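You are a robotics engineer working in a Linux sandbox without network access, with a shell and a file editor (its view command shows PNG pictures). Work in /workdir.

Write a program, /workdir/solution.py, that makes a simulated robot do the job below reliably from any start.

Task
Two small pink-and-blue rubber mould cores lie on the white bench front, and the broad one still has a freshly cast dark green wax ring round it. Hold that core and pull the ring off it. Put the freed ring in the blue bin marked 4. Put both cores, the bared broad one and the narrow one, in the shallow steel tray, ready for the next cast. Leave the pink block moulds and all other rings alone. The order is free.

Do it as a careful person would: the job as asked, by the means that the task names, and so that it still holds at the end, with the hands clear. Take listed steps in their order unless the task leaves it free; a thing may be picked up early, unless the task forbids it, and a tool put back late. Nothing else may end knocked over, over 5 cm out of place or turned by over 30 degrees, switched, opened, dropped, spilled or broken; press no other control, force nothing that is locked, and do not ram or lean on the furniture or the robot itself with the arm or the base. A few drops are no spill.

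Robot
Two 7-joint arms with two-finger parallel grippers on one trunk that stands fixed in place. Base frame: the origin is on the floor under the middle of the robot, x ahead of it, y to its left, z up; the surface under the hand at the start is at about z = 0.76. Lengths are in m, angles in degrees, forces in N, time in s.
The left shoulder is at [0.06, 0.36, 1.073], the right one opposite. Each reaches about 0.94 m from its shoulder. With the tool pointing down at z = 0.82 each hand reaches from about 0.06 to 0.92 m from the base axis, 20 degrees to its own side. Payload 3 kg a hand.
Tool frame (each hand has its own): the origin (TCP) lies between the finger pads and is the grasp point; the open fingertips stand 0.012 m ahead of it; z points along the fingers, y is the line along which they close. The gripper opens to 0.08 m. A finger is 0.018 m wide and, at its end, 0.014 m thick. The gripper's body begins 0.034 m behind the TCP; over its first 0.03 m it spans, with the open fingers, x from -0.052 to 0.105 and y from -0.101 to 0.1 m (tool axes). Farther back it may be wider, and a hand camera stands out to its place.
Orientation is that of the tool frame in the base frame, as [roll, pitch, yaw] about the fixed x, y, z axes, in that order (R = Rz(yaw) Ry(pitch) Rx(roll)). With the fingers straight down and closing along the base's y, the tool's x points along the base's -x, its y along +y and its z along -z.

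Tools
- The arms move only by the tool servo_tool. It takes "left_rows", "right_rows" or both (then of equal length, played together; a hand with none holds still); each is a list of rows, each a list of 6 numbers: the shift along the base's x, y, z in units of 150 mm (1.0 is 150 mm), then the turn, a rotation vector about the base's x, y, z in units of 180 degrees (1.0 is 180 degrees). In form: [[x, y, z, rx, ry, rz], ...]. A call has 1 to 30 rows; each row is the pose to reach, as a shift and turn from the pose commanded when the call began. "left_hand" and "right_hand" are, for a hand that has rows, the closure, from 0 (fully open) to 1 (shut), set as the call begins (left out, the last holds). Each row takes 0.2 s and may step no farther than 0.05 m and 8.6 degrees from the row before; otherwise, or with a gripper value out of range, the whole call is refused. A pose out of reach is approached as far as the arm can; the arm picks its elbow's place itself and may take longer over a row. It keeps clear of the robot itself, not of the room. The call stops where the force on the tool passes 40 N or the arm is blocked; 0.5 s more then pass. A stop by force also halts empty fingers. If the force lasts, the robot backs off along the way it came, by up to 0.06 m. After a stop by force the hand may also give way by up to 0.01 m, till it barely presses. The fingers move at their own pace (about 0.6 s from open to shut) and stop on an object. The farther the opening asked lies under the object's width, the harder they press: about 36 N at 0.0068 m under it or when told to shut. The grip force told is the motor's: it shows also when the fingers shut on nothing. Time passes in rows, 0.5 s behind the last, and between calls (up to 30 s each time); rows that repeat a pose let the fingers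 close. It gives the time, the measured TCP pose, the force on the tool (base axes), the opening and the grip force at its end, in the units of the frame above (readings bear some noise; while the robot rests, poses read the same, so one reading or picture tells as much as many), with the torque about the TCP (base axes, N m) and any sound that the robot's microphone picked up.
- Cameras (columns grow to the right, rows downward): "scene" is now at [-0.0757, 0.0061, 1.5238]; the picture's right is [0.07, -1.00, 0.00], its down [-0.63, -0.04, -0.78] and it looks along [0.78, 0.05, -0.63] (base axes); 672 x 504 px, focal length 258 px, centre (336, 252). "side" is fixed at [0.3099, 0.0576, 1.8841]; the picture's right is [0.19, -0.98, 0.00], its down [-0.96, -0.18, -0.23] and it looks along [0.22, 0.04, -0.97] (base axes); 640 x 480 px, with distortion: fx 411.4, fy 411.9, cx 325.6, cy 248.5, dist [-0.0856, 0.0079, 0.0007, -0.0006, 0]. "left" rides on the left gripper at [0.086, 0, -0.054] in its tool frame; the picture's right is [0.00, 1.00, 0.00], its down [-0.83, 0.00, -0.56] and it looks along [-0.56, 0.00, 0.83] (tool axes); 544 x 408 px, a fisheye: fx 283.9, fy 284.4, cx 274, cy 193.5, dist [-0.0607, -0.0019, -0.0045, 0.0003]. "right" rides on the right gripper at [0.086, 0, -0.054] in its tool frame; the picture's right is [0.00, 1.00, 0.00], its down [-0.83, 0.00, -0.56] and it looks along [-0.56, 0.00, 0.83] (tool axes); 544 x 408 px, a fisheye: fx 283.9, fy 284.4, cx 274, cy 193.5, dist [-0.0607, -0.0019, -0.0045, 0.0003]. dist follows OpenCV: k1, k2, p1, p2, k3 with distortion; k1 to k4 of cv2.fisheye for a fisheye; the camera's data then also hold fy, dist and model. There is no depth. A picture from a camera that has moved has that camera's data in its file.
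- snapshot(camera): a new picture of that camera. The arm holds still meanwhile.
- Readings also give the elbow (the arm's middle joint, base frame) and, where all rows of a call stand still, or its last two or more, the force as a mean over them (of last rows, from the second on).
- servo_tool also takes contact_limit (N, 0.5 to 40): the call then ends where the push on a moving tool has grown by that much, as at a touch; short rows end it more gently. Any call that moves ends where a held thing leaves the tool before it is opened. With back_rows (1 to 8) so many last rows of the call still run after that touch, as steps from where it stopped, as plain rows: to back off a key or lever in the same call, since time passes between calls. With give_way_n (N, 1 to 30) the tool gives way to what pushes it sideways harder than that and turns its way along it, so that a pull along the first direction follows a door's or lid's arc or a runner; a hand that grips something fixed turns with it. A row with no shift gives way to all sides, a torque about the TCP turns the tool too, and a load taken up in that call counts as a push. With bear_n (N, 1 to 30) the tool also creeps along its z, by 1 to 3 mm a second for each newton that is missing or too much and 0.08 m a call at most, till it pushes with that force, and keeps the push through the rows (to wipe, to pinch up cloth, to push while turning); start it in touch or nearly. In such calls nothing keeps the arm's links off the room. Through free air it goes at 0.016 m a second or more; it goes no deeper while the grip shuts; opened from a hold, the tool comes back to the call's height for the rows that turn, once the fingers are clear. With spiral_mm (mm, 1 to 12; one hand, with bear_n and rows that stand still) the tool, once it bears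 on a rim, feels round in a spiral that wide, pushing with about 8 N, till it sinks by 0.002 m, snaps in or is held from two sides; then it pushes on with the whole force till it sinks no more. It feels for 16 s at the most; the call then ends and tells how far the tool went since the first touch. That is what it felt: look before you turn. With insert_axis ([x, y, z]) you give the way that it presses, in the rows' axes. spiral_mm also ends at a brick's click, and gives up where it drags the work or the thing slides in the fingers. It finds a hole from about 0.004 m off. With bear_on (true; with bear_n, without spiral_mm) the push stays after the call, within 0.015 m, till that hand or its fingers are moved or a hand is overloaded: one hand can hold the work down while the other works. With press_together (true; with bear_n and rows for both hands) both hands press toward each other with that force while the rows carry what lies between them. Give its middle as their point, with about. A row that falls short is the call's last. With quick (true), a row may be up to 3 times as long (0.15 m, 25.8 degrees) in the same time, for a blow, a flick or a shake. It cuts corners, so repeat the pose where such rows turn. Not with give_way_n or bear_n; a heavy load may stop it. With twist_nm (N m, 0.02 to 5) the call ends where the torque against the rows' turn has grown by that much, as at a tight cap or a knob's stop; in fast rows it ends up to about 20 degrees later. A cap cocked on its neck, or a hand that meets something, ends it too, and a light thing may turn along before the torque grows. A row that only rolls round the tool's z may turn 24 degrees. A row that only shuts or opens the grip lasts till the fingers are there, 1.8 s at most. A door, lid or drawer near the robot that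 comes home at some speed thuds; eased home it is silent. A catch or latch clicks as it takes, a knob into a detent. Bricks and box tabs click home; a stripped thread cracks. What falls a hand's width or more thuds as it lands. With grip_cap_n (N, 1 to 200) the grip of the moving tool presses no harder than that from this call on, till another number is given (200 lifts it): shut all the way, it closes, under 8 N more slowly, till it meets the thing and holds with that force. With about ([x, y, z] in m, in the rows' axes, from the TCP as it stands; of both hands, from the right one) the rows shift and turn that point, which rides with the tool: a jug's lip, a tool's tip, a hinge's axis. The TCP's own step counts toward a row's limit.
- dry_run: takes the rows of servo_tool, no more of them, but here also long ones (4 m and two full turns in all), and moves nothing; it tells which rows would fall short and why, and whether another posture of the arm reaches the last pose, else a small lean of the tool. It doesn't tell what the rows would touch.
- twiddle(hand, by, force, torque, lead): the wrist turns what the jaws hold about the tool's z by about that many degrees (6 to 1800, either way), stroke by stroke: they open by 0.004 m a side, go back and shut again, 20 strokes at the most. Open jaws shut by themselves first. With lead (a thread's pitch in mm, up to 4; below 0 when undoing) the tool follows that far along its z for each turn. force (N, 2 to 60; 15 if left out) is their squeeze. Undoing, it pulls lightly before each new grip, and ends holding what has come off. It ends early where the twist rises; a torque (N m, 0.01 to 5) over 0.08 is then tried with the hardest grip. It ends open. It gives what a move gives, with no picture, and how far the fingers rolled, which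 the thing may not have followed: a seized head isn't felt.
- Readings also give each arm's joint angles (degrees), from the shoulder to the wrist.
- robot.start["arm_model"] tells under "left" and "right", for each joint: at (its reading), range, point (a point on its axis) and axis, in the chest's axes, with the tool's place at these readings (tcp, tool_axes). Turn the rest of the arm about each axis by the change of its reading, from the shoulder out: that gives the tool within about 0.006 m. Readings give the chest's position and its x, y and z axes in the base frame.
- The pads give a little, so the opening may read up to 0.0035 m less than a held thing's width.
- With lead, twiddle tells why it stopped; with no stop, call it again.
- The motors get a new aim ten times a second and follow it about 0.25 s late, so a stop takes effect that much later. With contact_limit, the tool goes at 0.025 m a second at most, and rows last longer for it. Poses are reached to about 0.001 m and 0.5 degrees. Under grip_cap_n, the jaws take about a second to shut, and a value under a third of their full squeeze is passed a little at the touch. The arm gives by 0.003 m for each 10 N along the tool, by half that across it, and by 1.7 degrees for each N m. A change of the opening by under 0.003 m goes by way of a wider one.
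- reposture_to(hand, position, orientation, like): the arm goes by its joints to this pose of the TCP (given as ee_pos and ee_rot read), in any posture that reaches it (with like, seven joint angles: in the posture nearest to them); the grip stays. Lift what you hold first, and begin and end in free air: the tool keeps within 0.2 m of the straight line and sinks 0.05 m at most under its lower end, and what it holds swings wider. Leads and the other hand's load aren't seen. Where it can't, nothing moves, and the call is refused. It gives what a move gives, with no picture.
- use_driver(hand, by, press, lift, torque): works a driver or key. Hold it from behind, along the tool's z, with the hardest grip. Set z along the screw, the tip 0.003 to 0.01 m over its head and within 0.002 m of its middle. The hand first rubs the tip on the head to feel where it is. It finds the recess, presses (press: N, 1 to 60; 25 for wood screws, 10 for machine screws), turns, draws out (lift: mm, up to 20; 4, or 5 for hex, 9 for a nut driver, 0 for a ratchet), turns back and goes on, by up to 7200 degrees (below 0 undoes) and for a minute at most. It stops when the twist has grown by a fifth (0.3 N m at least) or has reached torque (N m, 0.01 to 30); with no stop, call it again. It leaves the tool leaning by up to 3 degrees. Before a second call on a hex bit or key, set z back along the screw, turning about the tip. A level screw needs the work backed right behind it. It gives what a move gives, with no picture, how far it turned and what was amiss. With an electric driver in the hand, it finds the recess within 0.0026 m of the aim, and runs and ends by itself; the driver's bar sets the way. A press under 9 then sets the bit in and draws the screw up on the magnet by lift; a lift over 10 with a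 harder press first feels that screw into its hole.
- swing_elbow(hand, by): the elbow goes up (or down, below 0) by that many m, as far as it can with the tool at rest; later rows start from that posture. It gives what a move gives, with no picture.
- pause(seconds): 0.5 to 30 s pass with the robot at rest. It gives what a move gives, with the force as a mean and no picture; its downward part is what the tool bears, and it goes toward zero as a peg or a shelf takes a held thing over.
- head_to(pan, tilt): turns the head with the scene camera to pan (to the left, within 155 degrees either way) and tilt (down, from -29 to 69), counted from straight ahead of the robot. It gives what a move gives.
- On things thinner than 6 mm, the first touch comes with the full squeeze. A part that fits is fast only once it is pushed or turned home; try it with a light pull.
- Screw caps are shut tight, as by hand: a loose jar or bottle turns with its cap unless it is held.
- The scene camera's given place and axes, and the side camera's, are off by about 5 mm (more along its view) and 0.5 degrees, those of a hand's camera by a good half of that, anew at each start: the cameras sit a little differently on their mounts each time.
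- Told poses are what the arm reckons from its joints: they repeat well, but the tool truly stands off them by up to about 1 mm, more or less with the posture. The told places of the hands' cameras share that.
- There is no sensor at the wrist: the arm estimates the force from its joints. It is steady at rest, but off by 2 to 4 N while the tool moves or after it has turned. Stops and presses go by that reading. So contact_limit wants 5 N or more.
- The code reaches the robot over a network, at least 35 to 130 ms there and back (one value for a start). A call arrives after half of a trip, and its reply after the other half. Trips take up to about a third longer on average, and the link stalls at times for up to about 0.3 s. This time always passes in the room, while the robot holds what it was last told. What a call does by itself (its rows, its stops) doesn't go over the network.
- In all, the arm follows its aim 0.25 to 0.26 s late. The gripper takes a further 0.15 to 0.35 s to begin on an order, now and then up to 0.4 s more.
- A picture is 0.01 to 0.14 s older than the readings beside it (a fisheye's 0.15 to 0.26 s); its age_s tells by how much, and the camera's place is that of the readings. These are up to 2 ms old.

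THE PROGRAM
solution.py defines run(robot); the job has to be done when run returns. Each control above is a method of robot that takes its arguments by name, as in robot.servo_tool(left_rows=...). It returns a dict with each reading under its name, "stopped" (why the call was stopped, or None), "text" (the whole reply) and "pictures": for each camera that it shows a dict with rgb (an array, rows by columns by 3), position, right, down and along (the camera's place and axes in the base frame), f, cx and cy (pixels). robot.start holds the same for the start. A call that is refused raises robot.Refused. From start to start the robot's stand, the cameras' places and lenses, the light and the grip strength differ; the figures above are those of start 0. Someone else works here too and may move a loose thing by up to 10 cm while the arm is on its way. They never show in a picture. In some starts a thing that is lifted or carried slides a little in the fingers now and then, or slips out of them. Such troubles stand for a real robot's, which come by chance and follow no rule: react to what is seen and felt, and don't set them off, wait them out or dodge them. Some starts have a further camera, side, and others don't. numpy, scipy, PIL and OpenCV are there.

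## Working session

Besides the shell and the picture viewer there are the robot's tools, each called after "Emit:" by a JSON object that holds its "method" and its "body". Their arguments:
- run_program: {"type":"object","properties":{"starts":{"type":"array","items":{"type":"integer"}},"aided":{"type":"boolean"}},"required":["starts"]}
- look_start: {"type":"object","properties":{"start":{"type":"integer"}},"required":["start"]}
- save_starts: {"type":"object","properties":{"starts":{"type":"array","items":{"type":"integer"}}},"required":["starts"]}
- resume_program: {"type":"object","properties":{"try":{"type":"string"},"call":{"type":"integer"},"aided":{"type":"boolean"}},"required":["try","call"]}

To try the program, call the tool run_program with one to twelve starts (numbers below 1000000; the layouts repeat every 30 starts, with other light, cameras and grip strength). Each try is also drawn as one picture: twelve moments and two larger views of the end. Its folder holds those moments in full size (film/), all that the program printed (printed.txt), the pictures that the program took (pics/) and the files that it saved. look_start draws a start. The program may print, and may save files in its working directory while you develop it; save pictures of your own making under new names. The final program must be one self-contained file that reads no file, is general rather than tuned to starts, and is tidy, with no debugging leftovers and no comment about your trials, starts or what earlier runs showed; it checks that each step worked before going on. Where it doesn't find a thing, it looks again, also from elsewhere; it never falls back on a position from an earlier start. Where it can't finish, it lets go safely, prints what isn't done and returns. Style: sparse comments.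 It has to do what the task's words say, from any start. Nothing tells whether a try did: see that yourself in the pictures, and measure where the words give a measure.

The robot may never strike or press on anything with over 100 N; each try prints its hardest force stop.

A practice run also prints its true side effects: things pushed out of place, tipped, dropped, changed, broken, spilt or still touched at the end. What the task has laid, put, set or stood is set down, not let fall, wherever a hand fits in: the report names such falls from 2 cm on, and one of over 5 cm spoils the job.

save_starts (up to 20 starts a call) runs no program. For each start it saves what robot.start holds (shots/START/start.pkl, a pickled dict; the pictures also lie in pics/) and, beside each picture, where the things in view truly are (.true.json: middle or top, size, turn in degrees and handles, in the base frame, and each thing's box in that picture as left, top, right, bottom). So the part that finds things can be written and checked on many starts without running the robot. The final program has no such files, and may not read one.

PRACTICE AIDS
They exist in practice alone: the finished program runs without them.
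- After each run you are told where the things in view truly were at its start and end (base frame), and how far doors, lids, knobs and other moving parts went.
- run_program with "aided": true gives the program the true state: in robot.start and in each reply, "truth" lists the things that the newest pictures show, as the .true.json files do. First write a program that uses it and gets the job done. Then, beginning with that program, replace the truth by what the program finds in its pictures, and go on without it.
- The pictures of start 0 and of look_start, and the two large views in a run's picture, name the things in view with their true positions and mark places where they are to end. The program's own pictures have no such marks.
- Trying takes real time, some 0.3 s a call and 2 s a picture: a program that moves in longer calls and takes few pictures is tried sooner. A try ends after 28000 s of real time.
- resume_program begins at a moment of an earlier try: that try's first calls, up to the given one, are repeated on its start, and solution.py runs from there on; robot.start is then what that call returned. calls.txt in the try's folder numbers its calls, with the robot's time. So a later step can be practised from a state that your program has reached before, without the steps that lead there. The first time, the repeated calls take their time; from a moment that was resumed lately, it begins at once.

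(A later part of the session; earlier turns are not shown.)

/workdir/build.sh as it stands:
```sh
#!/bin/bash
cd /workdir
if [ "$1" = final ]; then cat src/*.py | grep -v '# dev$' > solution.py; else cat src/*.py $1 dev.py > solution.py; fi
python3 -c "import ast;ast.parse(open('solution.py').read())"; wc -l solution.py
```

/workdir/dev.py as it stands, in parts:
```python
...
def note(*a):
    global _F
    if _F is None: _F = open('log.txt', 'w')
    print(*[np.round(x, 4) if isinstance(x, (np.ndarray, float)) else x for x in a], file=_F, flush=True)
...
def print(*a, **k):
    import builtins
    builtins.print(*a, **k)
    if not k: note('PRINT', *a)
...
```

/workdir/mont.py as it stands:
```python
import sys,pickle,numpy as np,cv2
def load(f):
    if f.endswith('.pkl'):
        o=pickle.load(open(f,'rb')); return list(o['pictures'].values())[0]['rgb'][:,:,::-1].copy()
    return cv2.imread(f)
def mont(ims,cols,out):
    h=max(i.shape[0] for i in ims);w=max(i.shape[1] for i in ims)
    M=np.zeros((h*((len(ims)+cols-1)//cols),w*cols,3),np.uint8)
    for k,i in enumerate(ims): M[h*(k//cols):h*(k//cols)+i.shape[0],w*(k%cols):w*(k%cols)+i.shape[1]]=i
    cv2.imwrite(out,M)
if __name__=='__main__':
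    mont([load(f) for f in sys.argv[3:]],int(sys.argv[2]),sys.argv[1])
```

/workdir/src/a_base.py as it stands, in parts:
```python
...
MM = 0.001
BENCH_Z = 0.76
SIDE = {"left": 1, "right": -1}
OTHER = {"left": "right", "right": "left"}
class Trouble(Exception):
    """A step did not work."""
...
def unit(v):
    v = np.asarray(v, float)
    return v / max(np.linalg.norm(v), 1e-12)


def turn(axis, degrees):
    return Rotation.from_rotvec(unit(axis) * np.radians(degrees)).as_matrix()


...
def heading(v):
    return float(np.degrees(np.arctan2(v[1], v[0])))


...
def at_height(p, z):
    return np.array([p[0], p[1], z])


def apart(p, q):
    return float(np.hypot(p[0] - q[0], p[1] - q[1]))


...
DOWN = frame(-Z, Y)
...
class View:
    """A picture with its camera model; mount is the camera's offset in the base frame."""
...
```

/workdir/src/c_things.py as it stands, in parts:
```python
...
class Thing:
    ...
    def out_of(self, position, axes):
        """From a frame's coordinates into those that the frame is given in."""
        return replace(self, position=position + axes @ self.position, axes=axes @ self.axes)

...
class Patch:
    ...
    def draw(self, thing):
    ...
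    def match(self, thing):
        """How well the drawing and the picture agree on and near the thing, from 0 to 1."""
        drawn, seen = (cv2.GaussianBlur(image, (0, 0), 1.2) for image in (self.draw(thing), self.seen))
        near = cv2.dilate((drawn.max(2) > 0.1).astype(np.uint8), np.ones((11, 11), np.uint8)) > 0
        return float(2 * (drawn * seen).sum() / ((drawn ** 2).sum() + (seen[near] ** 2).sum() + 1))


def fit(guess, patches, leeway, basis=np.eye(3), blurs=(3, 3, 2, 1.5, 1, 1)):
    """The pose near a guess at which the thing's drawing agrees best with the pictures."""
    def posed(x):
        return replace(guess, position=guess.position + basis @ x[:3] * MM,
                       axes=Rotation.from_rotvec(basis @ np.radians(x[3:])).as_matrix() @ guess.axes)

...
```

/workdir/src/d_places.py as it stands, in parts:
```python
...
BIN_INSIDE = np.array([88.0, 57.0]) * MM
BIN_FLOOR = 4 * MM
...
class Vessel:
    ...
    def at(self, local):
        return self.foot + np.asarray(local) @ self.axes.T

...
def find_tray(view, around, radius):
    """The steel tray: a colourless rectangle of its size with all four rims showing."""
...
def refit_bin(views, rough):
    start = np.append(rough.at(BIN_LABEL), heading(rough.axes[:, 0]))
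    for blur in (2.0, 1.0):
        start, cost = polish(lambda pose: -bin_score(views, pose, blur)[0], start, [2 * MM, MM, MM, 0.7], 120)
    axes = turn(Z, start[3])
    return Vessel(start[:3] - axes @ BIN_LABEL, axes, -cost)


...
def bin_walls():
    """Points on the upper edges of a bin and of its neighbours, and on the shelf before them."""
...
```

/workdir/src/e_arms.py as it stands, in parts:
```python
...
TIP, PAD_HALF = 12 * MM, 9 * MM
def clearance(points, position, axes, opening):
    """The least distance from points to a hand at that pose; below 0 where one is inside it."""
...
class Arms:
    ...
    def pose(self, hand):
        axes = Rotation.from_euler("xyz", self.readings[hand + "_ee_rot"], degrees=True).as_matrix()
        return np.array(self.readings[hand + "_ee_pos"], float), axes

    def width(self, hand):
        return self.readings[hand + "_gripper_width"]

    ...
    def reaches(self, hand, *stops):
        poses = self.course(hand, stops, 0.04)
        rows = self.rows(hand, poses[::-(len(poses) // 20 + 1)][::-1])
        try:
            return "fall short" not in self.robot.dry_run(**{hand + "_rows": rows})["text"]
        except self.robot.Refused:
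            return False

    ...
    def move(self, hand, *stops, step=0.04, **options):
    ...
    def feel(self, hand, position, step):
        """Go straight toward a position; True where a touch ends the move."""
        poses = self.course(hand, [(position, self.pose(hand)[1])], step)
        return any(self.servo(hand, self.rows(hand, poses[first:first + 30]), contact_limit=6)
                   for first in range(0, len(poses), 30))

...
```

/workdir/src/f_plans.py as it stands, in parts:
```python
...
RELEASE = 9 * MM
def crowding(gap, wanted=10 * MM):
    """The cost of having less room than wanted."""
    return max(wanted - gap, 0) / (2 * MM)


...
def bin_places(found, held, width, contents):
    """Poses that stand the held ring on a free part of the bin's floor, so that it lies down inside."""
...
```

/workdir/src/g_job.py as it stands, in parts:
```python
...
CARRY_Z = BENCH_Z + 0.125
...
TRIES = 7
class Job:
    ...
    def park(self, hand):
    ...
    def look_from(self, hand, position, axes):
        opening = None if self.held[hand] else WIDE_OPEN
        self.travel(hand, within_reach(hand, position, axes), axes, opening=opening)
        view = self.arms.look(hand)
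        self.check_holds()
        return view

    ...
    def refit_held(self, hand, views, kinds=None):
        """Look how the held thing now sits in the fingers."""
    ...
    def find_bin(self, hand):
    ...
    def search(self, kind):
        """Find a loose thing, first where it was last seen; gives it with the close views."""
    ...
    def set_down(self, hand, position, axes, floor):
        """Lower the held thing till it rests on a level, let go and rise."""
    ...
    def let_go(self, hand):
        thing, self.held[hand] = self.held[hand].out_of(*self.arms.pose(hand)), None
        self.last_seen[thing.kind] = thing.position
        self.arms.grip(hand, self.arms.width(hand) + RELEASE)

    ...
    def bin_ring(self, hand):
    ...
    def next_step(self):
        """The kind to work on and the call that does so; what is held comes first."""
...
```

Emit:
{"method": "run_program", "body": {"starts": [0,2], "aided": true}}

```text
start 0: the program ran to its end; ended at 255 s after 198 calls; force stops 0; side effects: none; picture: runs/007_start0/film.png
truly, at the start (base frame, m): broad mould core middle [0.398, 0.008, 0.769], turned 22.0 degrees; freshly cast wax ring middle [0.402, 0.024, 0.772], turned 22.0 degrees; parts bin marked four top [0.78, -0.008, 0.864], turned -100.0 degrees; steel ring tray top [0.39, 0.22, 0.763], turned -90.0 degrees; narrow mould core middle [0.462, -0.074, 0.766], turned -79.0 degrees; start key middle [0.726, -0.303, 0.989], slid to -0.0 (shut 0.0, open 0.002); stop key middle [0.706, -0.325, 0.989], slid to -0.0 (shut 0.0, open 0.002); back key middle [0.686, -0.347, 0.989], slid to -0.0 (shut 0.0, open 0.002); temp plus key middle [0.721, -0.299, 0.963], slid to -0.0 (shut 0.0, open 0.002); temp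 minus key middle [0.702, -0.321, 0.963], slid to -0.0 (shut 0.0, open 0.002); fan key middle [0.667, -0.368, 0.989], slid to -0.0 (shut 0.0, open 0.002); time plus key middle [0.682, -0.343, 0.963], slid to -0.0 (shut 0.0, open 0.002); emergency stop middle [0.605, -0.437, 1.057], slid to 0.0 (shut 0.0, open 0.007); heat key middle [0.647, -0.39, 0.989], slid to -0.0 (shut 0.0, open 0.002); first program key middle [0.717, -0.295, 0.936], slid to -0.0 (shut 0.0, open 0.002); time minus key middle [0.662, -0.365, 0.963], slid to -0.0 (shut 0.0, open 0.002)
truly, at the end (base frame, m): broad mould core middle [0.388, 0.195, 0.769], turned 179.0 degrees; freshly cast wax ring middle [0.702, -0.031, 0.891], turned -179.0 degrees; parts bin marked four top [0.781, -0.008, 0.864], turned -100.0 degrees; steel ring tray top [0.39, 0.22, 0.763], turned -90.0 degrees; narrow mould core middle [0.381, 0.246, 0.769], turned -90.0 degrees; emergency stop middle [0.605, -0.437, 1.057], slid to 0.0 (shut 0.0, open 0.007); power switch middle [0.595, -0.428, 0.964], turned to 90.0 degrees (shut 0.0, open 90.0); heat key middle [0.647, -0.39, 0.989], slid to -0.0 (shut 0.0, open 0.002); zero key middle [0.643, -0.387, 0.963], slid to -0.0 (shut 0.0, open 0.002); work card middle [0.445, 0.486, 0.76], its own corners [[0.434, 0.576, 0.76], [0.364, 0.445, 0.761], [0.457, 0.396, 0.76], [0.526, 0.527, 0.76]], 100% lying open; sample case lid middle [0.374, 0.655, 0.789], turned to -0.0 degrees (shut 0.0, open 105.0); fan key middle [0.667, -0.368, 0.989], slid to -0.0 (shut 0.0, open 0.002); time minus key middle [0.662, -0.365, 0.963], slid to -0.0 (shut 0.0, open 0.002); sample case middle [0.375, 0.655, 0.773], turned -90.0 degrees; wax ring middle [0.519, 0.576, 0.776], turned -87.0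 degrees; ring mould middle [0.507, 0.575, 0.77], turned -87.0 degrees
truly, parts that move: start key slides from 0 (shut) to 2 (open) mm: -0 at the start, -0 to -0 on the way, -0 at the end; stop key slides from 0 (shut) to 2 (open) mm: -0 at the start, -0 to -0 on the way, -0 at the end; back key slides from 0 (shut) to 2 (open) mm: -0 at the start, -0 to -0 on the way, -0 at the end; temp plus key slides from 0 (shut) to 2 (open) mm: -0 at the start, -0 to -0 on the way, -0 at the end; temp minus key slides from 0 (shut) to 2 (open) mm: -0 at the start, -0 to -0 on the way, -0 at the end; fan key slides from 0 (shut) to 2 (open) mm: -0 at the start, -0 to -0 on the way, -0 at the end; time plus key slides from 0 (shut) to 2 (open) mm: -0 at the start, -0 to -0 on the way, -0 at the end; emergency stop slides from 0 (shut) to 7 (open) mm: 0 at the start, 0 to 0 on the way, 0 at the end
Done.

start 2: the program ran to its end; ended at 315 s after 261 calls; force stops 1, the hardest at 40 N; side effects: ring work was dropped, not set down; freshly cast wax ring was let fall 9 cm into its place; picture: runs/007_start2/film.png
truly, at the start (base frame, m): broad mould core middle [0.498, -0.042, 0.769], turned 22.0 degrees; freshly cast wax ring middle [0.502, -0.026, 0.772], turned 22.0 degrees; parts bin marked four top [0.88, -0.059, 0.864], turned -100.0 degrees; steel ring tray top [0.49, 0.17, 0.763], turned -90.0 degrees; narrow mould core middle [0.562, -0.124, 0.766], turned -79.0 degrees; emergency stop middle [0.705, -0.487, 1.057], slid to 0.0 (shut 0.0, open 0.007); heat key middle [0.747, -0.441, 0.989], slid to -0.0 (shut 0.0, open 0.002); fan key middle [0.766, -0.419, 0.989], slid to -0.0 (shut 0.0, open 0.002); back key middle [0.786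, -0.397, 0.989], slid to -0.0 (shut 0.0, open 0.002); stop key middle [0.806, -0.375, 0.989], slid to -0.0 (shut 0.0, open 0.002); power switch middle [0.695, -0.478, 0.964], turned to 90.0 degrees (shut 0.0, open 90.0); zero key middle [0.742, -0.437, 0.963], slid to -0.0 (shut 0.0, open 0.002); time minus key middle [0.762, -0.415, 0.963], slid to -0.0 (shut 0.0, open 0.002); start key middle [0.826, -0.353, 0.989], slid to -0.0 (shut 0.0, open 0.002); time plus key middle [0.782, -0.393, 0.963], slid to -0.0 (shut 0.0, open 0.002); temp minus key middle [0.802, -0.371, 0.963], slid to -0.0 (shut 0.0, open 0.002)
truly, at the end (base frame, m): broad mould core middle [0.487, 0.144, 0.769], turned -179.0 degrees; freshly cast wax ring middle [0.529, -0.099, 0.764], turned -21.0 degrees; parts bin marked four top [0.88, -0.059, 0.864], turned -100.0 degrees; steel ring tray top [0.49, 0.17, 0.763], turned -90.0 degrees; narrow mould core middle [0.483, 0.194, 0.769], turned -90.0 degrees; sample case lid middle [0.474, 0.605, 0.789], turned to -0.0 degrees (shut 0.0, open 105.0); emergency stop middle [0.705, -0.487, 1.057], slid to 0.0 (shut 0.0, open 0.007); sample case middle [0.475, 0.605, 0.773], turned -90.0 degrees; power switch middle [0.695, -0.478, 0.964], turned to 90.0 degrees (shut 0.0, open 90.0); work card middle [0.545, 0.436, 0.76], its own corners [[0.534, 0.526, 0.76], [0.464, 0.395, 0.761], [0.557, 0.346, 0.76], [0.627, 0.476, 0.76]], 100% lying open; wax ring middle [0.619, 0.525, 0.776], turned -87.0 degrees; ring mould middle [0.608, 0.525, 0.77], turned -87.0 degrees; heat key middle [0.747, -0.441, 0.989], slid to -0.0 (shut 0.0, open 0.002); zero key middle [0.742, -0.437, 0.963], slid to -0.0 (shut 0.0, open 0.002); mould top middle [0.595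, 0.583, 0.769], turned -79.0 degrees; talc pouch middle [0.524, -0.246, 0.778]
truly, parts that move: emergency stop slides from 0 (shut) to 7 (open) mm: 0 at the start, 0 to 0 on the way, 0 at the end; heat key slides from 0 (shut) to 2 (open) mm: -0 at the start, -0 to -0 on the way, -0 at the end; fan key slides from 0 (shut) to 2 (open) mm: -0 at the start, -0 to -0 on the way, -0 at the end; back key slides from 0 (shut) to 2 (open) mm: -0 at the start, -0 to -0 on the way, -0 at the end; stop key slides from 0 (shut) to 2 (open) mm: -0 at the start, -0 to -0 on the way, -0 at the end; power switch turns from 0 (shut) to 90 (open) degrees: 90 at the start, 90 to 90 on the way, 90 at the end; zero key slides from 0 (shut) to 2 (open) mm: -0 at the start, -0 to -0 on the way, -0 at the end; time minus key slides from 0 (shut) to 2 (open) mm: -0 at the start, -0 to -0 on the way, -0 at the end
Setback: the left arm fell short.
Setback: the left arm fell short.
Setback: the left arm fell short.
Setback: the left arm fell short.
Setback: the left arm fell short.
Setback: the left arm fell short.
Setback: the left arm fell short.
Setback: the fingers met something beside the narrow core.
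Setback: the fingers met something beside the narrow core.
Not done: the ring is not in bin 4.
```

```bash
cd /workdir && grep -v -e snap -e '  #' -e '  T ' runs/007_start0/log.txt | cut -c1-250; grep -A32 'STEP ring' runs/007_start0/log.txt | grep -v 'bin place' | cut -c1-190; echo; grep -B6 -A22 -m1 'STEP ring' runs/007_start2/log.txt | cut -c1-190; grep -B3 'stopped in.*40\|met some' runs/007_start2/log.txt | cut -c1-250
```

```text
mount left [-0.0008 -0.0007 -0.0016] [-0.0009 -0.0007 -0.0016] [-0.0008 -0.0007 -0.0016]
mount right [ 0.0016 -0.0016 -0.006 ] [ 0.0013 -0.0016 -0.0059] [ 0.0016 -0.0016 -0.006 ]
bin [ 0.7825 -0.0103  0.8596] -10.2026 0.5789
bin [ 0.7806 -0.0104  0.8618] -10.3711 0.5546
bin [ 0.7802 -0.0096  0.8604] -10.0275 0.549 0.5732
STEP cast fetch cast
glance narrow m=0.98 [ 0.4622 -0.075   0.7664] ypr=[ 9.  0. -1.] bot=0.7607
glance cast m=0.95 [0.3994 0.0089 0.7655] ypr=[ 22. -16.  -0.] bot=0.7561
inspect 2 [0.3968 0.0076 0.7671] cast m=0.94 [0.3987 0.008  0.7676] ypr=[ 22. -17.   0.] bot=0.7578
grasps [(0.0, 'right'), (1.3, 'right'), (5.0, 'left'), (5.4, 'left')] 0.0137
again cast m=0.93 [0.3985 0.0077 0.769 ] ypr=[ 22. -17.  -0.] bot=0.7592
again cast m=0.95 [0.3986 0.0081 0.7689] ypr=[ 22. -17.   0.] bot=0.7592
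held right cast m=0.83 [0.4012 0.0095 0.7975] ypr=[ 19. -12.   0.] bot=0.7885 | in hand cast m=0.83 [-0.0122  0.0003  0.0053] ypr=[-177.   13. -179.] bot=-0.0081 [0.83, 0.83]
STEP cast pull_ring right
held right cast m=0.69 [ 0.4174 -0.0279  0.9064] ypr=[-3. -1. 56.] bot=0.8932 | in hand cast m=0.69 [-0.0089 -0.0011  0.0033] ypr=[-179.   15.  179.] bot=-0.0105 [0.69, 0.69]
held right cast m=0.70 [ 0.4177 -0.0278  0.9064] ypr=[-3. -1. 57.] bot=0.8933 | in hand cast m=0.70 [-0.0092 -0.0009  0.0035] ypr=[-179.   15.  180.] bot=-0.0103 [0.7, 0.7]
held right cast m=0.72 [ 0.4183 -0.0293  0.9061] ypr=[-2. -0. 56.] bot=0.8929 | in hand cast m=0.72 [-0.0094 -0.0008  0.0036] ypr=[-179.   14.  179.] bot=-0.0101 [0.72, 0.72]
held left ring m=0.97 [0.4537 0.003  0.9218] ypr=[-3. -0. 93.] bot=0.9085 | in hand ring m=0.97 [0.019  0.0002 0.0359] ypr=[ 90.  -1. -20.] bot=0.0208 [0.97, 0.97]
STEP ring bin_ring left
bin again [ 0.7801 -0.0082  0.8622] -10.2364 0.3528
bin [ 0.7793 -0.008   0.8623] -9.1693 0.5488
bin [ 0.78   -0.0081  0.8611] -9.3646 0.5429
bin [ 0.7785 -0.0077  0.8614] -9.4915 0.5232 0.4806
bin again [ 0.7803 -0.0077  0.8617] -9.8494 0.34
bin [ 0.7807 -0.0084  0.861 ] -9.5333 0.5473
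bin [ 0.7805 -0.0081  0.861 ] -9.4931 0.5465
bin [ 0.7789 -0.0078  0.8614] -9.647 0.5251 0.4734
bin again [ 0.7776 -0.0072  0.8612] -10.055 0.3616
bin [ 0.7793 -0.0079  0.8621] -9.3698 0.5584
bin [ 0.78   -0.0082  0.8607] -9.5527 0.5478
bin [ 0.7792 -0.0077  0.8612] -9.5526 0.5251 0.4695
held left ring m=0.00 [ 7.371e-01 -3.000e-04  9.843e-01] ypr=[78.  1. 97.] bot=0.9711 | in hand ring m=0.00 [-0.0161  0.0003  0.0417] ypr=[ 92.  -1. -68.] bot=0.0040 [0.0, 0.0]
   bin place 25 -32 13.7 [-0.07    0.012   0.0536] 0.59
   bin place 25 -16 18.8 [-0.065   0.006   0.0568] 0.67
   bin place 25 0 16.6 [-0.065  -0.006   0.0574] 0.7
   bin place 25 16 13.5 [-0.065  -0.006   0.0569] 0.67
   bin place 25 32 13.2 [-0.07   -0.012   0.0537] 0.58
   bin place 35 -32 16.5 [-0.075   0.024   0.0604] 0.7
   bin place 35 -16 18.4 [-0.075   0.024   0.0571] 0.79
   bin place 35 0 19.4 [-0.075  -0.012   0.0576] 0.81
   bin place 35 16 16.2 [-0.07   -0.006   0.0572] 0.78
   bin place 35 32 13.9 [-0.07   -0.012   0.0545] 0.69
   bin place 45 -32 20.6 [-0.08    0.024   0.0658] 0.79
   bin place 45 -16 18.4 [-0.075  -0.024   0.0559] 0.88
   bin place 45 0 18.1 [-0.08   -0.03    0.0561] 0.9
   bin place 45 16 17.4 [-0.08  -0.024  0.056] 0.87
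   bin place 45 32 17.7 [-0.075  -0.024   0.0599] 0.79
   bin place 55 -16 22.1 [-0.08   -0.024   0.0591] 0.94
   bin place 55 0 19.3 [-0.08  -0.03   0.053] 0.96
   bin place 55 16 20.3 [-0.075  -0.024   0.0531] 0.93
   bin place 55 32 19.1 [-0.075  -0.024   0.0577] 0.85
new wax 61 714 838 [-0.0612 -0.0384  0.008 ]
STEP broad tray_core right
tray [0.5878 0.3189 0.607 ] 0.4567
tray [  0.7239   0.2981 -83.0927] 0.3624
tray [ 0.3861  0.2199 -0.1257] 0.7435
tray [ 0.3878  0.2191 -0.0718] 0.8096
held right broad m=0.86 [0.3919 0.1956 0.8167] ypr=[ -2. -18.   1.] bot=0.8067 | in hand broad m=0.86 [-0.0145  0.0002  0.0066] ypr=[-178.   18. -179.] bot=-0.0028 [0.86, 0.86]
tray [ 0.3894  0.2192 -0.2607] 0.8096
in tray broad m=0.97 [0.3887 0.1942 0.7684] ypr=[-2. -0. -2.] bot=0.7628
STEP narrow fetch narrow
glance narrow m=0.98 [ 0.4622 -0.0749  0.7664] ypr=[ 9.  0. -1.] bot=0.7607
inspect 2 [ 0.4586 -0.0752  0.7656] narrow m=1.00 [ 0.4626 -0.0745  0.7651] ypr=[11. -1.  1.] bot=0.7592
grasps [(0.0, 'right'), (1.1, 'left'), (1.3, 'right'), (1.3, 'right')] 0.0111
again narrow m=0.99 [ 0.4626 -0.0745  0.7656] ypr=[11. -1.  1.] bot=0.7597
again narrow m=1.00 [ 0.4628 -0.074   0.7655] ypr=[11. -1.  1.] bot=0.7596
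held right narrow m=0.97 [ 0.4638 -0.0739  0.7956] ypr=[11.  3.  0.] bot=0.7897 | in hand narrow m=0.97 [-0.0049  0.0002  0.0073] ypr=[-180.   -3. -180.] bot=0.0011 [0.97, 0.97]
STEP narrow tray_core right
tray [ 0.3875  0.2212 -0.2147] 0.8109
held right narrow m=0.98 [0.3849 0.2456 0.8141] ypr=[-1.  1.  1.] bot=0.8084 | in hand narrow m=0.98 [-0.0073  0.0005  0.0089] ypr=[-180.   -1. -179.] bot=0.0031 [0.98, 0.98]
tray [ 0.3879  0.2174 -0.1715] 0.8101
in tray narrow m=0.98 [0.3806 0.2451 0.7689] ypr=[-0. -0. 90.] bot=0.7619 broad m=0.96 [0.3889 0.1942 0.7682] ypr=[-3.  1. -2.] bot=0.7626
PRINT Done.
STEP ring bin_ring left
  #74 servo l 6 t 94.9 [0.6129, 0.02, 0.9746] [-180, 25, 170] F [-1.0, -1.5, -0.9] w 0.0044 0.0173 q [71, 20, -39, 121, 5, 20, 22] 
      T freshly cast wax ring [0.611, 0.02, 0.95] 169.0 90 [0.922, 0.978]
  #76 snap left
bin again [ 0.7801 -0.0082  0.8622] -10.2364 0.3528
  #77 servo l 5 t 97.7 [0.5005, -0.0198, 1.0594] [-180, 25, 180] F [0.5, -0.8, -0.9] w 0.0044 0.0173 q [102, -2, -59, 127, -30, 39, 65] 
      T freshly cast wax ring [0.498, -0.02, 1.035] 179.0 90 [1.007, 1.063]
  #79 snap left
  #80 servo l 5 t 100.7 [0.4993, 0.1005, 1.0607] [180, 25, 180] F [0.5, -1.4, 0.2] w 0.0044 0.0173 q [91, -24, -55, 139, -51, 44, 69] 
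      T freshly cast wax ring [0.497, 0.1, 1.036] 179.0 90 [1.008, 1.064]
  #82 snap left
  #83 servo l 5 t 103.9 [0.6293, 0.1028, 1.0499] [-180, 25, 166] F [-1.6, -1.9, 0.4] w 0.0044 0.0173 q [132, -19, -105, 122, -41, 34, 38] 
      T freshly cast wax ring [0.627, 0.103, 1.025] 164.0 90 [0.997, 1.053]
  #85 snap left
bin [ 0.7793 -0.008   0.8623] -9.1693 0.5488
  #86 servo l 4 t 107.5 [0.6022, 0.0046, 1.0495] [180, 25, 165] F [0.0, -1.3, -0.2] w 0.0044 0.0173 q [151, -22, -112, 116, -48, 39, 51] 
      T freshly cast wax ring [0.6, 0.005, 1.025] 164.0 90 [0.997, 1.053]
  #88 snap left
bin [ 0.78   -0.0081  0.8611] -9.3646 0.5429
  #89 servo l 4 t 111.5 [0.7113, 0.0035, 1.0214] [-180, 15, 171] F [0.0, -2.2, 1.3] w 0.0044 0.0173 q [163, -51, -113, 84, -59, 65, 48] 
      T freshly cast wax ring [0.704, 0.004, 0.997] 169.0 91 [0.968, 1.026]
  #91 snap left
bin [ 0.7785 -0.0077  0.8614] -9.4915 0.5232 0.4806
  #92 servo l 4 t 114.2 [0.6107, 0.0206, 0.9765] [180, 25, 171] F [0.3, -2.2, 0.5] w 0.0044 0.0173 q [149, -38, -110, 116, -71, 46, 69] 
      T freshly cast wax ring [0.608, 0.021, 0.951] 170.0 90 [0.923, 0.98]
  #94 snap left
bin again [ 0.7803 -0.0077  0.8617] -9.8494 0.34
  #95 servo l 5 t 117.0 [0.4998, -0.0195, 1.0599] [180, 25, 180] F [0.2, -0.6, -0.4] w 0.0044 0.0173 q [136, -24, -86, 124, -56, 54, 80] 
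      T freshly cast wax ring [0.497, -0.02, 1.035] 179.0 90 [1.007, 1.063]
  #97 snap left
  #98 servo l 4 t 119.9 [0.4997, 0.0998, 1.0602] [-180, 25, -180] F [0.0, -1.3, 1.2] w 0.0044 0.0173 q [106, -37, -67, 138, -65, 56, 77] 
      T freshly cast wax ring [0.497, 0.099, 1.036] 179.0 90 [1.008, 1.064]
  #100 snap left

  #71 snap left
held left ring m=0.95 [ 0.5421 -0.0442  0.9246] ypr=[-0. -4. 81.] bot=0.9112 | in hand ring m=0.95 [ 0.0182 -0.0014  0.0349] ypr=[ 91.   1. -35.] bot=0.0104 [0.95, 0.95]
  #72 servo r 3 t 88.1 [0.5005, -0.1412, 0.9098] [123, -7, -170] F [-1.0, 2.8, -0.2] w 0.0043 0.0169 q [-31, 18, 42, 135, 59, 56, -42] 
      T broad mould core [0.509, -0.137, 0.907] 86.0 87 [0.895, 0.919]
  #73 servo l 15 t 91.8 [0.5419, 0.0091, 0.9563] [180, 0, -180] F [0.8, -1.2, -0.7] w 0.0043 0.0169 q [164, -27, -124, 114, -28, 54, 55] 
      T freshly cast wax ring [0.53, 0.009, 0.933] 180.0 90 [0.905, 0.962]
STEP ring bin_ring left
  #74 servo l 6 t 93.5 [0.7107, -0.0285, 0.9752] [-180, 25, 170] F [-0.9, -0.8, -1.1] w 0.0043 0.0169 q [164, -57, -112, 89, -78, 58, 61] 
      T freshly cast wax ring [0.709, -0.029, 0.949] 170.0 90 [0.921, 0.977]
  #76 snap left
bin again [ 0.8774 -0.058   0.8608] -10.0221 0.3869
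  #77 servo l 7 t 96.7 [0.4999, -0.0203, 1.0596] [180, 25, 180] F [0.8, -1.3, -0.3] w 0.0043 0.0169 q [139, -36, -84, 123, -66, 63, 85] 
      T freshly cast wax ring [0.498, -0.02, 1.034] 179.0 90 [1.006, 1.062]
  #79 snap left
  #80 servo l 5 t 99.6 [0.4996, 0.1, 1.0602] [-180, 25, -180] F [0.2, -0.2, -0.6] w 0.0043 0.0169 q [112, -45, -69, 137, -71, 63, 79] 
      T freshly cast wax ring [0.498, 0.1, 1.035] 179.0 90 [1.007, 1.063]
  #82 snap left
  #83 servo l 8 t 103.3 [0.7712, 0.0493, 1.05] [180, 25, 163] F [-0.5, -1.4, -0.6] w 0.0043 0.0169 q [155, -59, -104, 82, -73, 62, 40] 
      T freshly cast wax ring [0.77, 0.049, 1.024] 163.0 90 [0.996, 1.052]
  #85 snap left
bin [ 0.8783 -0.0575  0.864 ] -9.2077 0.6062
  #86 servo l 4 t 106.7 [0.7475, -0.0323, 1.0502] [180, 25, 163] F [-1.4, -1.2, -2.1] w 0.0043 0.0169 q [164, -72, -92, 77, -90, 75, 46] 
      T freshly cast wax ring [0.746, -0.033, 1.024] 163.0 90 [0.996, 1.052]
PRINT Setback: the left arm fell short.
STEP ring bin_ring left
  #87 servo l 4 t 108.0 [0.7102, -0.029, 0.9755] [-180, 25, 170] F [0.7, -1.2, -0.5] w 0.0043 0.0169 q [159, -74, -95, 89, -95, 72, 61] 
      T freshly cast wax ring [0.708, -0.029, 0.95] 169.0 90 [0.922, 0.977]
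  #89 snap left
bin again [ 0.8776 -0.0575  0.8607] -9.9167 0.3852
  #173 servo l 3 t 204.5 [0.734, -0.0419, 1.05] [180, 25, 163] F [-1.1, -0.3, -0.7] w 0.0043 0.0172 q [164, -74, -89, 79, -93, 77, 48] 
PRINT Setback: the left arm fell short.
STEP ring give_up left
  #174 servo l 11 t 206.9 [0.5207, -0.0377, 0.902] [-177, -2, -176] F [-0.2, -0.8, -1.0] w 0.0043 0.0172 q [153, -81, -92, 109, -79, 83, 85] stopped in row 9 (right hand): the force on the tool passed its limit at 40 N (the readings are from after th
--
  #206 snap right
again narrow m=0.99 [ 0.5611 -0.1236  0.7657] ypr=[10. -3. -0.] bot=0.7596
  #207 servo r 10 t 250.1 [0.5574, -0.1249, 0.7775] [180, 0, -169] F [-1.3, -1.1, 0.4] w 0.08 0.0335 q [17, 31, 7, 125, -8, 24, 20] stopped in row 10 (right hand): TOUCH
PRINT Setback: the fingers met something beside the narrow core.
--
  #223 snap right
again narrow m=0.99 [ 0.5608 -0.1237  0.7658] ypr=[11. -2.  0.] bot=0.7598
  #224 servo r 10 t 267.4 [0.5569, -0.1242, 0.7772] [180, 0, -169] F [-0.1, 0.2, 1.5] w 0.08 0.0326 q [17, 31, 8, 126, -9, 24, 20] stopped in row 10 (right hand): TOUCH
PRINT Setback: the fingers met something beside the narrow core.
```

```bash
cd /workdir && grep -A3 'again narrow' runs/007_start0/log.txt | cut -c1-200;  grep -A3 'again narrow' runs/007_start2/log.txt | tail -5 | cut -c1-200; grep TOUCH runs/007_start*/log.txt | cut -c1-220; grep -A14 'bin place 55 32' runs/007_start0/log.txt | cut -c1-200; grep -n snap runs/007_start0/log.txt | tr '\n' ' ' | sed 's/snap//g;s/[0-9]*:  //g'; grep -B1 -e 'm=0.00' -e 'm=0.69' -e 'new wax' -e 0.7435 runs/007_start0/log.txt | grep snap
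```

```text
again narrow m=0.99 [ 0.4626 -0.0745  0.7656] ypr=[11. -1.  1.] bot=0.7597
  #176 servo r 5 t 222.4 [0.4591, -0.0753, 0.7952] [180, 0, -169] F [1.0, 1.1, -1.8] w 0.0798 0.0331 q [30, 22, 4, 138, -4, 20, 28] 
  #178 snap right
again narrow m=1.00 [ 0.4628 -0.074   0.7655] ypr=[11. -1.  1.] bot=0.7596
  #179 servo r 10 t 226.2 [0.4593, -0.0746, 0.7724] [180, 0, -169] F [-1.0, -1.1, 1.2] w 0.0798 0.0331 q [31, 26, 4, 137, -5, 17, 28] 
  #180 servo r 1 t 227.3 [0.4593, -0.0746, 0.7724] [180, 0, -169] F [-1.1, -1.0, 1.3] w 0.0798 0.0138 q [31, 26, 4, 137, -5, 17, 28] 
  #181 servo r 5 t 228.9 [0.4591, -0.075, 0.8031] [180, 0, -169] F [-1.3, -1.5, 1.0] w 0.0798 0.0138 q [30, 21, 4, 138, -4, 21, 28] 
  #240 snap right
again narrow m=0.99 [ 0.5608 -0.1235  0.7656] ypr=[11. -2.  0.] bot=0.7596
  #241 servo r 10 t 285.4 [0.5571, -0.1251, 0.7765] [180, 0, -169] F [-0.5, -0.6, 0.7] w 0.08 0.0329 q [17, 31, 8, 125, -9, 24, 21] stopped in row 10 (right hand): TOUCH
      T freshly cast wax ring [0.531, -0.1, 0.765] -20.0 157 [0.754, 0.777]
  #242 servo r 2 t 286.3 [0.5569, -0.1248, 0.7778] [180, 0, -169] F [0.2, -0.1, 0.0] w 0.08 0.0329 q [17, 31, 8, 125, -9, 24, 21] 
runs/007_start2/log.txt:  #207 servo r 10 t 250.1 [0.5574, -0.1249, 0.7775] [180, 0, -169] F [-1.3, -1.1, 0.4] w 0.08 0.0335 q [17, 31, 7, 125, -8, 24, 20] stopped in row 10 (right hand): TOUCH
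runs/007_start2/log.txt:  #224 servo r 10 t 267.4 [0.5569, -0.1242, 0.7772] [180, 0, -169] F [-0.1, 0.2, 1.5] w 0.08 0.0326 q [17, 31, 8, 126, -9, 24, 20] stopped in row 10 (right hand): TOUCH
runs/007_start2/log.txt:  #241 servo r 10 t 285.4 [0.5571, -0.1251, 0.7765] [180, 0, -169] F [-0.5, -0.6, 0.7] w 0.08 0.0329 q [17, 31, 8, 125, -9, 24, 21] stopped in row 10 (right hand): TOUCH
   bin place 55 32 19.1 [-0.075  -0.024   0.0577] 0.85
  #129 servo l 6 t 156.1 [0.6396, 0.0031, 0.9649] [-154, 18, -160] F [0.2, -3.0, 0.4] w 0.0044 0.0173 q [148, -49, -111, 112, -78, 34, 95] 
      T freshly cast wax ring [0.637, -0.008, 0.943] -174.0 115 [0.914, 0.971]
  #130 servo l 16 t 159.9 [0.7084, -0.0079, 0.9552] [-154, 18, -160] F [-0.1, 1.8, -0.2] w 0.0044 0.0173 q [156, -57, -115, 98, -76, 37, 87] 
      T freshly cast wax ring [0.706, -0.019, 0.933] -174.0 115 [0.905, 0.961]
  #131 servo l 10 t 162.4 [0.7076, -0.0078, 0.9209] [-154, 18, -160] F [0.9, 0.0, 0.2] w 0.0044 0.0173 q [157, -59, -118, 97, -79, 35, 89] 
      T freshly cast wax ring [0.705, -0.019, 0.899] -174.0 115 [0.87, 0.927]
  #132 servo l 10 t 165.0 [0.7087, -0.0079, 0.9133] [-154, 18, -160] F [-0.4, -0.2, 0.4] w 0.0044 0.0173 q [158, -60, -118, 97, -80, 34, 89] 
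      T freshly cast wax ring [0.706, -0.019, 0.891] -174.0 115 [0.863, 0.919]
  #133 servo l 1 t 166.1 [0.7086, -0.0079, 0.9132] [-154, 18, -160] F [-0.2, 0.3, -0.6] w 0.0133 0.0173 q [158, -60, -118, 97, -80, 34, 89] 
      T freshly cast wax ring [0.701, -0.018, 0.89] -179.0 118 [0.864, 0.916]
  #134 servo l 9 t 168.5 [0.6396, 0.0037, 0.9746] [-154, 19, -159] F [0.6, -1.4, -1.0] w 0.0133 0.0173 q [147, -48, -110, 112, -78, 35, 95] 
      T freshly cast wax ring [0.702, -0.031, 0.891] -179.0 90 [0.864, 0.917]
  #135 servo l 6 t 170.2 [0.7096, 0.0037, 1.0211] [-180, 15, 170] F [-2.2, 0.6, 0.2] w 0.0798 0.0173 q [162, -54, -109, 84, -63, 68, 49] 
  #137 snap left
#4  left #7  left #11  right #14  right #17  right #20  right #23  right #26  right #29  right #32  right #35  right #39  right #42  right #47  right #53  right #55  left #58  right #60  left #63  right #65  left #71  left #76  left #79  left #82  left #85  left #88  left #91  left #94  left #97  left #100  left #103  left #106  left #109  left #112  left #115  left #118  left #121  left #124  left #127  left #137  left #142  right #145  right #148  right #151  right #155  right #162  right #165  right #168  right #171  right #175  right #178  right #183  right #186  right #190  right #197  right   #55 snap left
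  #137 snap left
  #148 snap right
```

```bash
cd /workdir && python3 mont.py v/a.png 3 runs/007_start0/p{004,007,011,053,076,137,142,148,197}.pkl
```

```text
(no output)
```

View /workdir/v/a.png

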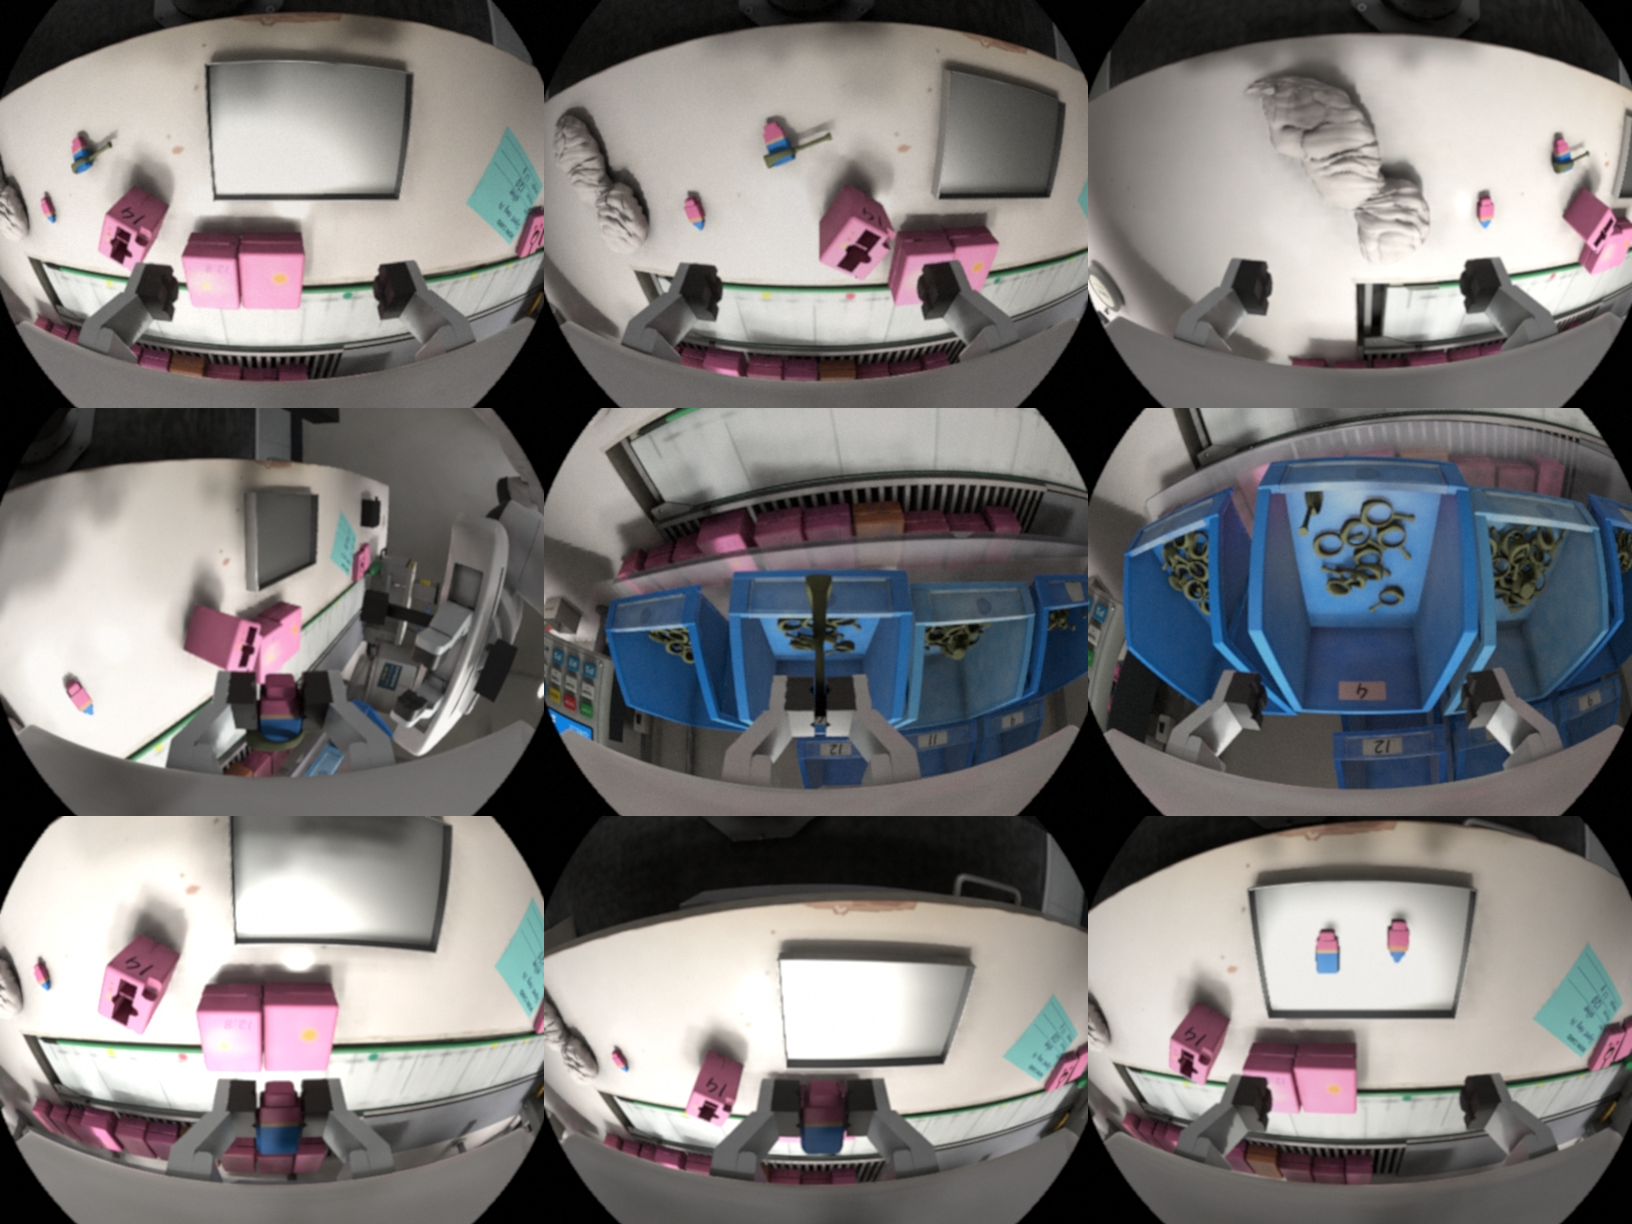

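```bash
cd /workdir && cat > ed.py <<'E'
def edit(name, *pairs):
    f=f'/workdir/{name}' if name.endswith('.py') else __import__('glob').glob(f'/workdir/src/{name}_*.py')[0]
    s=open(f).read()
    for p in pairs:
        if len(p)==2:
            assert s.count(p[0])==1,(s.count(p[0]),p[0])
            s=s.replace(*p)
        else:
            a=s.index(p[0]);b=s.index(p[1],a) if p[1] else len(s)
            s=s[:a]+p[2]+s[b:]
    open(f,'w').write(s)
E
python3 - <<'E'
from ed import edit
edit('c',('    def match(self','def fit(','''    def overlap(self, thing):
        """What the drawing and the picture have in common on and near the thing, and what they could have."""
        drawn, seen = (cv2.GaussianBlur(image, (0, 0), 1.2) for image in (self.draw(thing), self.seen))
        near = cv2.dilate((drawn.max(2) > 0.1).astype(np.uint8), np.ones((11, 11), np.uint8)) > 0
        return np.array([2 * (drawn * seen).sum(), (drawn ** 2).sum() + (seen[near] ** 2).sum() + 1])


'''),("    return replace(posed(x), match=min(patch.match(posed(x)) for patch in patches))","    common, possible = sum(patch.overlap(posed(x)) for patch in patches)\n    return replace(posed(x), match=float(common / possible))"))
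edit('e',('    def unwind','    def servo','''    def wound_up(self, hand):
        return bool((np.abs(self.readings[hand + "_joint angles"])[[0, 2, 4]] > (70, 70, 100)).any())

    def unwind(self, hand, position):
        """Go by the joints to a position, pointing down, with the elbow up."""
        try:
            self.readings = self.robot.reposture_to(hand=hand, position=position.tolist(),
                                                    orientation=[180, 0, 180], like=ELBOW_UP)
        except self.robot.Refused as refusal:
            note('refused', refusal)  # dev
            self.move(hand, (position, DOWN))

'''),("TIP, PAD_HALF = 12 * MM, 9 * MM\n","TIP, PAD_HALF = 12 * MM, 9 * MM\nELBOW_UP = [5, 10, 20, 135, 0, 40, 25]\n"))
edit('f',('def bin_places','','''def bin_places(found, held, width, contents):
    """Ways to stand the held ring on a free part of the bin's floor, as (position, axes, nudge), the best first.

    The nudge is the sideways move that then lays a ring standing on its signet flat.
    """
    walls, plans = bin_walls(), []
    for pitch, roll in itertools.product((25, 35, 45, 55), (-28, -12, 12, 28)):
        axes = turn((-0.78, 0, 0.63), roll) @ turn(Y, -pitch) @ DOWN
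        ring = held.out_of(np.zeros(3), axes)
        points = ring.points()
        low, high = sorted((ring.at(-13 * MM * Y), ring.at(40 * MM * Y)), key=lambda end: end[2])
        nudge = np.sign(-roll) * (46 - 0.6 * abs(roll)) * MM * Y * (ring.axes[2, 1] > 0.6)
        lying = np.linspace(low, low + 53 * MM * unit(at_height(high - low + nudge, 0)), 5)
        options = []
        for x, y, fall in itertools.product(range(-80, -29, 5), range(-30, 31, 6), (0, 6, 12, 20, 30)):
            position = np.array([x, y, fall]) * MM + (BIN_FLOOR - points[:, 2].min()) * Z
            cost = 5 * abs(ring.axes[2, 1]) + fall / 2
            cost += 3 * crowding((BIN_INSIDE - np.abs(position + points)[:, :2]).min(), 9 * MM)
            cost += 0.4 * crowding((BIN_INSIDE - np.abs(position + lying)[:, :2]).min(), 10 * MM)
            if len(contents):
                gaps = np.linalg.norm((position + lying[:, None] - contents)[..., :2], axis=2).min(1)
                cost += crowding(gaps[0], 17 * MM) + 0.3 * crowding(gaps[1], 14 * MM)
            options.append((cost, position))
        best = (np.inf, None)
        for cost, position in sorted(options, key=lambda option: option[0]):
            if cost >= best[0]:
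                break
            room = min(clearance(walls, p, axes, width + RELEASE) for p in (position, position + nudge))
            best = min(best, (cost + 6 * crowding(room, 7 * MM), position), key=lambda option: option[0])
        plans.append((best[0], found.at(best[1]), found.axes @ axes, found.axes @ nudge))
        if best[0] < 9: note('   bin place', pitch, roll, round(best[0], 1), best[1], high - low, nudge)  # dev
    return [plan[1:] for plan in sorted(plans, key=lambda plan: plan[0])]


'''.replace("np.sign(-roll)","np.sign(roll)")))
edit('g',('    def park','        self.active = hand','''    def park(self, hand):
        home = np.array([0.33, 0.48 * SIDE[hand], 1.1])
        position, axes = self.arms.pose(hand)
        if np.linalg.norm(position - home) < 0.02:
            return
        raised = at_height(position, max(position[2], CARRY_Z))
        try:
            self.arms.move(hand, (raised, axes), (home, DOWN))
        except Trouble:
            self.arms.unwind(hand, home)
        if self.arms.wound_up(hand):
            self.arms.unwind(hand, home)

    def travel(self, hand, position, axes, **options):
        """Go to a pose by way of the carrying height. The other hand parks, unless it waits with the bared core."""
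        other = self.held[OTHER[hand]]
        if other is None or other.kind != "broad":
            self.park(OTHER[hand])
'''),
('''        self.find_bin("right")
''','''            views += [View(picture, tilted @ self.arms.mounts[hand]) for picture in pictures]
        for view in views:
            found = find_tray(view, view.origin + 0.1 * X, 0.16)
            if found is not None and found.score > 0.72:
                self.tray = found
                break
        self.find_bin("right")
'''),("        tilted = turn(Y, 10) @ DOWN\n","        tilted, views = turn(Y, 10) @ DOWN, []\n"),
('''        here = self.arms.pose(puller)[0]
        self.arms.move(puller, (here + (0, 0.03 * SIDE[puller], 0), DOWN))
''','''        self.arms.unwind(puller, at_height(self.arms.pose(puller)[0] + 0.03 * SIDE[puller] * Y, BENCH_Z + 0.2))
'''),
('    def bin_ring','        try:\n            touched','''    def bin_ring(self, hand):
        view = self.look_from(hand, self.bin.at([-0.17, 0, 0.115]), self.bin.axes @ turn(Y, -30) @ DOWN)
        again = refit_bin([view], self.bin)
        note('bin again', again.foot, heading(again.axes[:, 0]), again.score)  # dev
        if again.score < 0.3 or apart(again.foot, self.bin.foot) > 8 * MM:
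            self.find_bin(hand)
            raise Trouble("bin 4 was no longer where it had been")
        self.refit_held(hand, [view])
        for position, axes, nudge in bin_places(self.bin, self.held[hand], self.arms.width(hand), self.contents):
            above = position + 0.04 * Z
            before = above - 0.07 * self.bin.axes[:, 0]
            if self.arms.reaches(hand, (before, axes), (above, axes), (position, axes)):
                break
        else:
            raise Trouble("bin 4 is out of reach")
        self.arms.move(hand, (before + 0.01 * Z, axes), step=0.02)
'''),("""            self.let_go(hand)
        finally""","""            self.let_go(hand)
            self.arms.feel(hand, self.arms.pose(hand)[0] + nudge, 3 * MM)
        finally"""),
('    def next_step','    def work','''    def next_step(self):
        """The kind to work on and the call that does so; what is held comes first."""
        steps = {"ring": self.bin_ring, "broad": self.tray_core, "narrow": self.tray_core, "cast": self.pull_ring}
        in_hand = {thing.kind: hand for hand, thing in self.held.items() if thing}
        for kind, step in steps.items():
            if kind in in_hand and self.setbacks[kind] < TRIES:
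                return kind, partial(step, in_hand[kind])
        for kind in reversed(steps):
            if kind in in_hand:
                return kind, partial(self.give_up, in_hand[kind])
        for kind in self.todo:
            if self.setbacks[kind] < TRIES:
                return kind, partial(self.fetch, kind)
        return None, None

    def give_up(self, hand):
        """Lay a thing that cannot be put away on the bench, where the broad core was taken from."""
        if self.setbacks[self.held[hand].kind] < TRIES + 3:
            self.set_down(hand, self.last_seen["cast"], DOWN, BENCH_Z)
        else:
            self.arms.feel(hand, at_height(self.arms.pose(hand)[0], BENCH_Z + TIP), 4 * MM)
            self.let_go(hand)

'''))
E
./build.sh
cat > sm.py <<'E'
import sys,glob,re
for d in sorted(glob.glob(f'/workdir/runs/{sys.argv[1]}_start*'),key=lambda d:int(d.split('start')[1])):
    print('=====',d.split('/')[-1])
    L=open(d+'/log.txt').read().split('\n')
    pat=sys.argv[2] if len(sys.argv)>2 else 'PRINT|stopped|refused|dry|Error|pause'
    for l in L:
        if re.search(pat,l): print(l[:int(sys.argv[3]) if len(sys.argv)>3 else 260])
E
```

```text
1306 solution.py
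```

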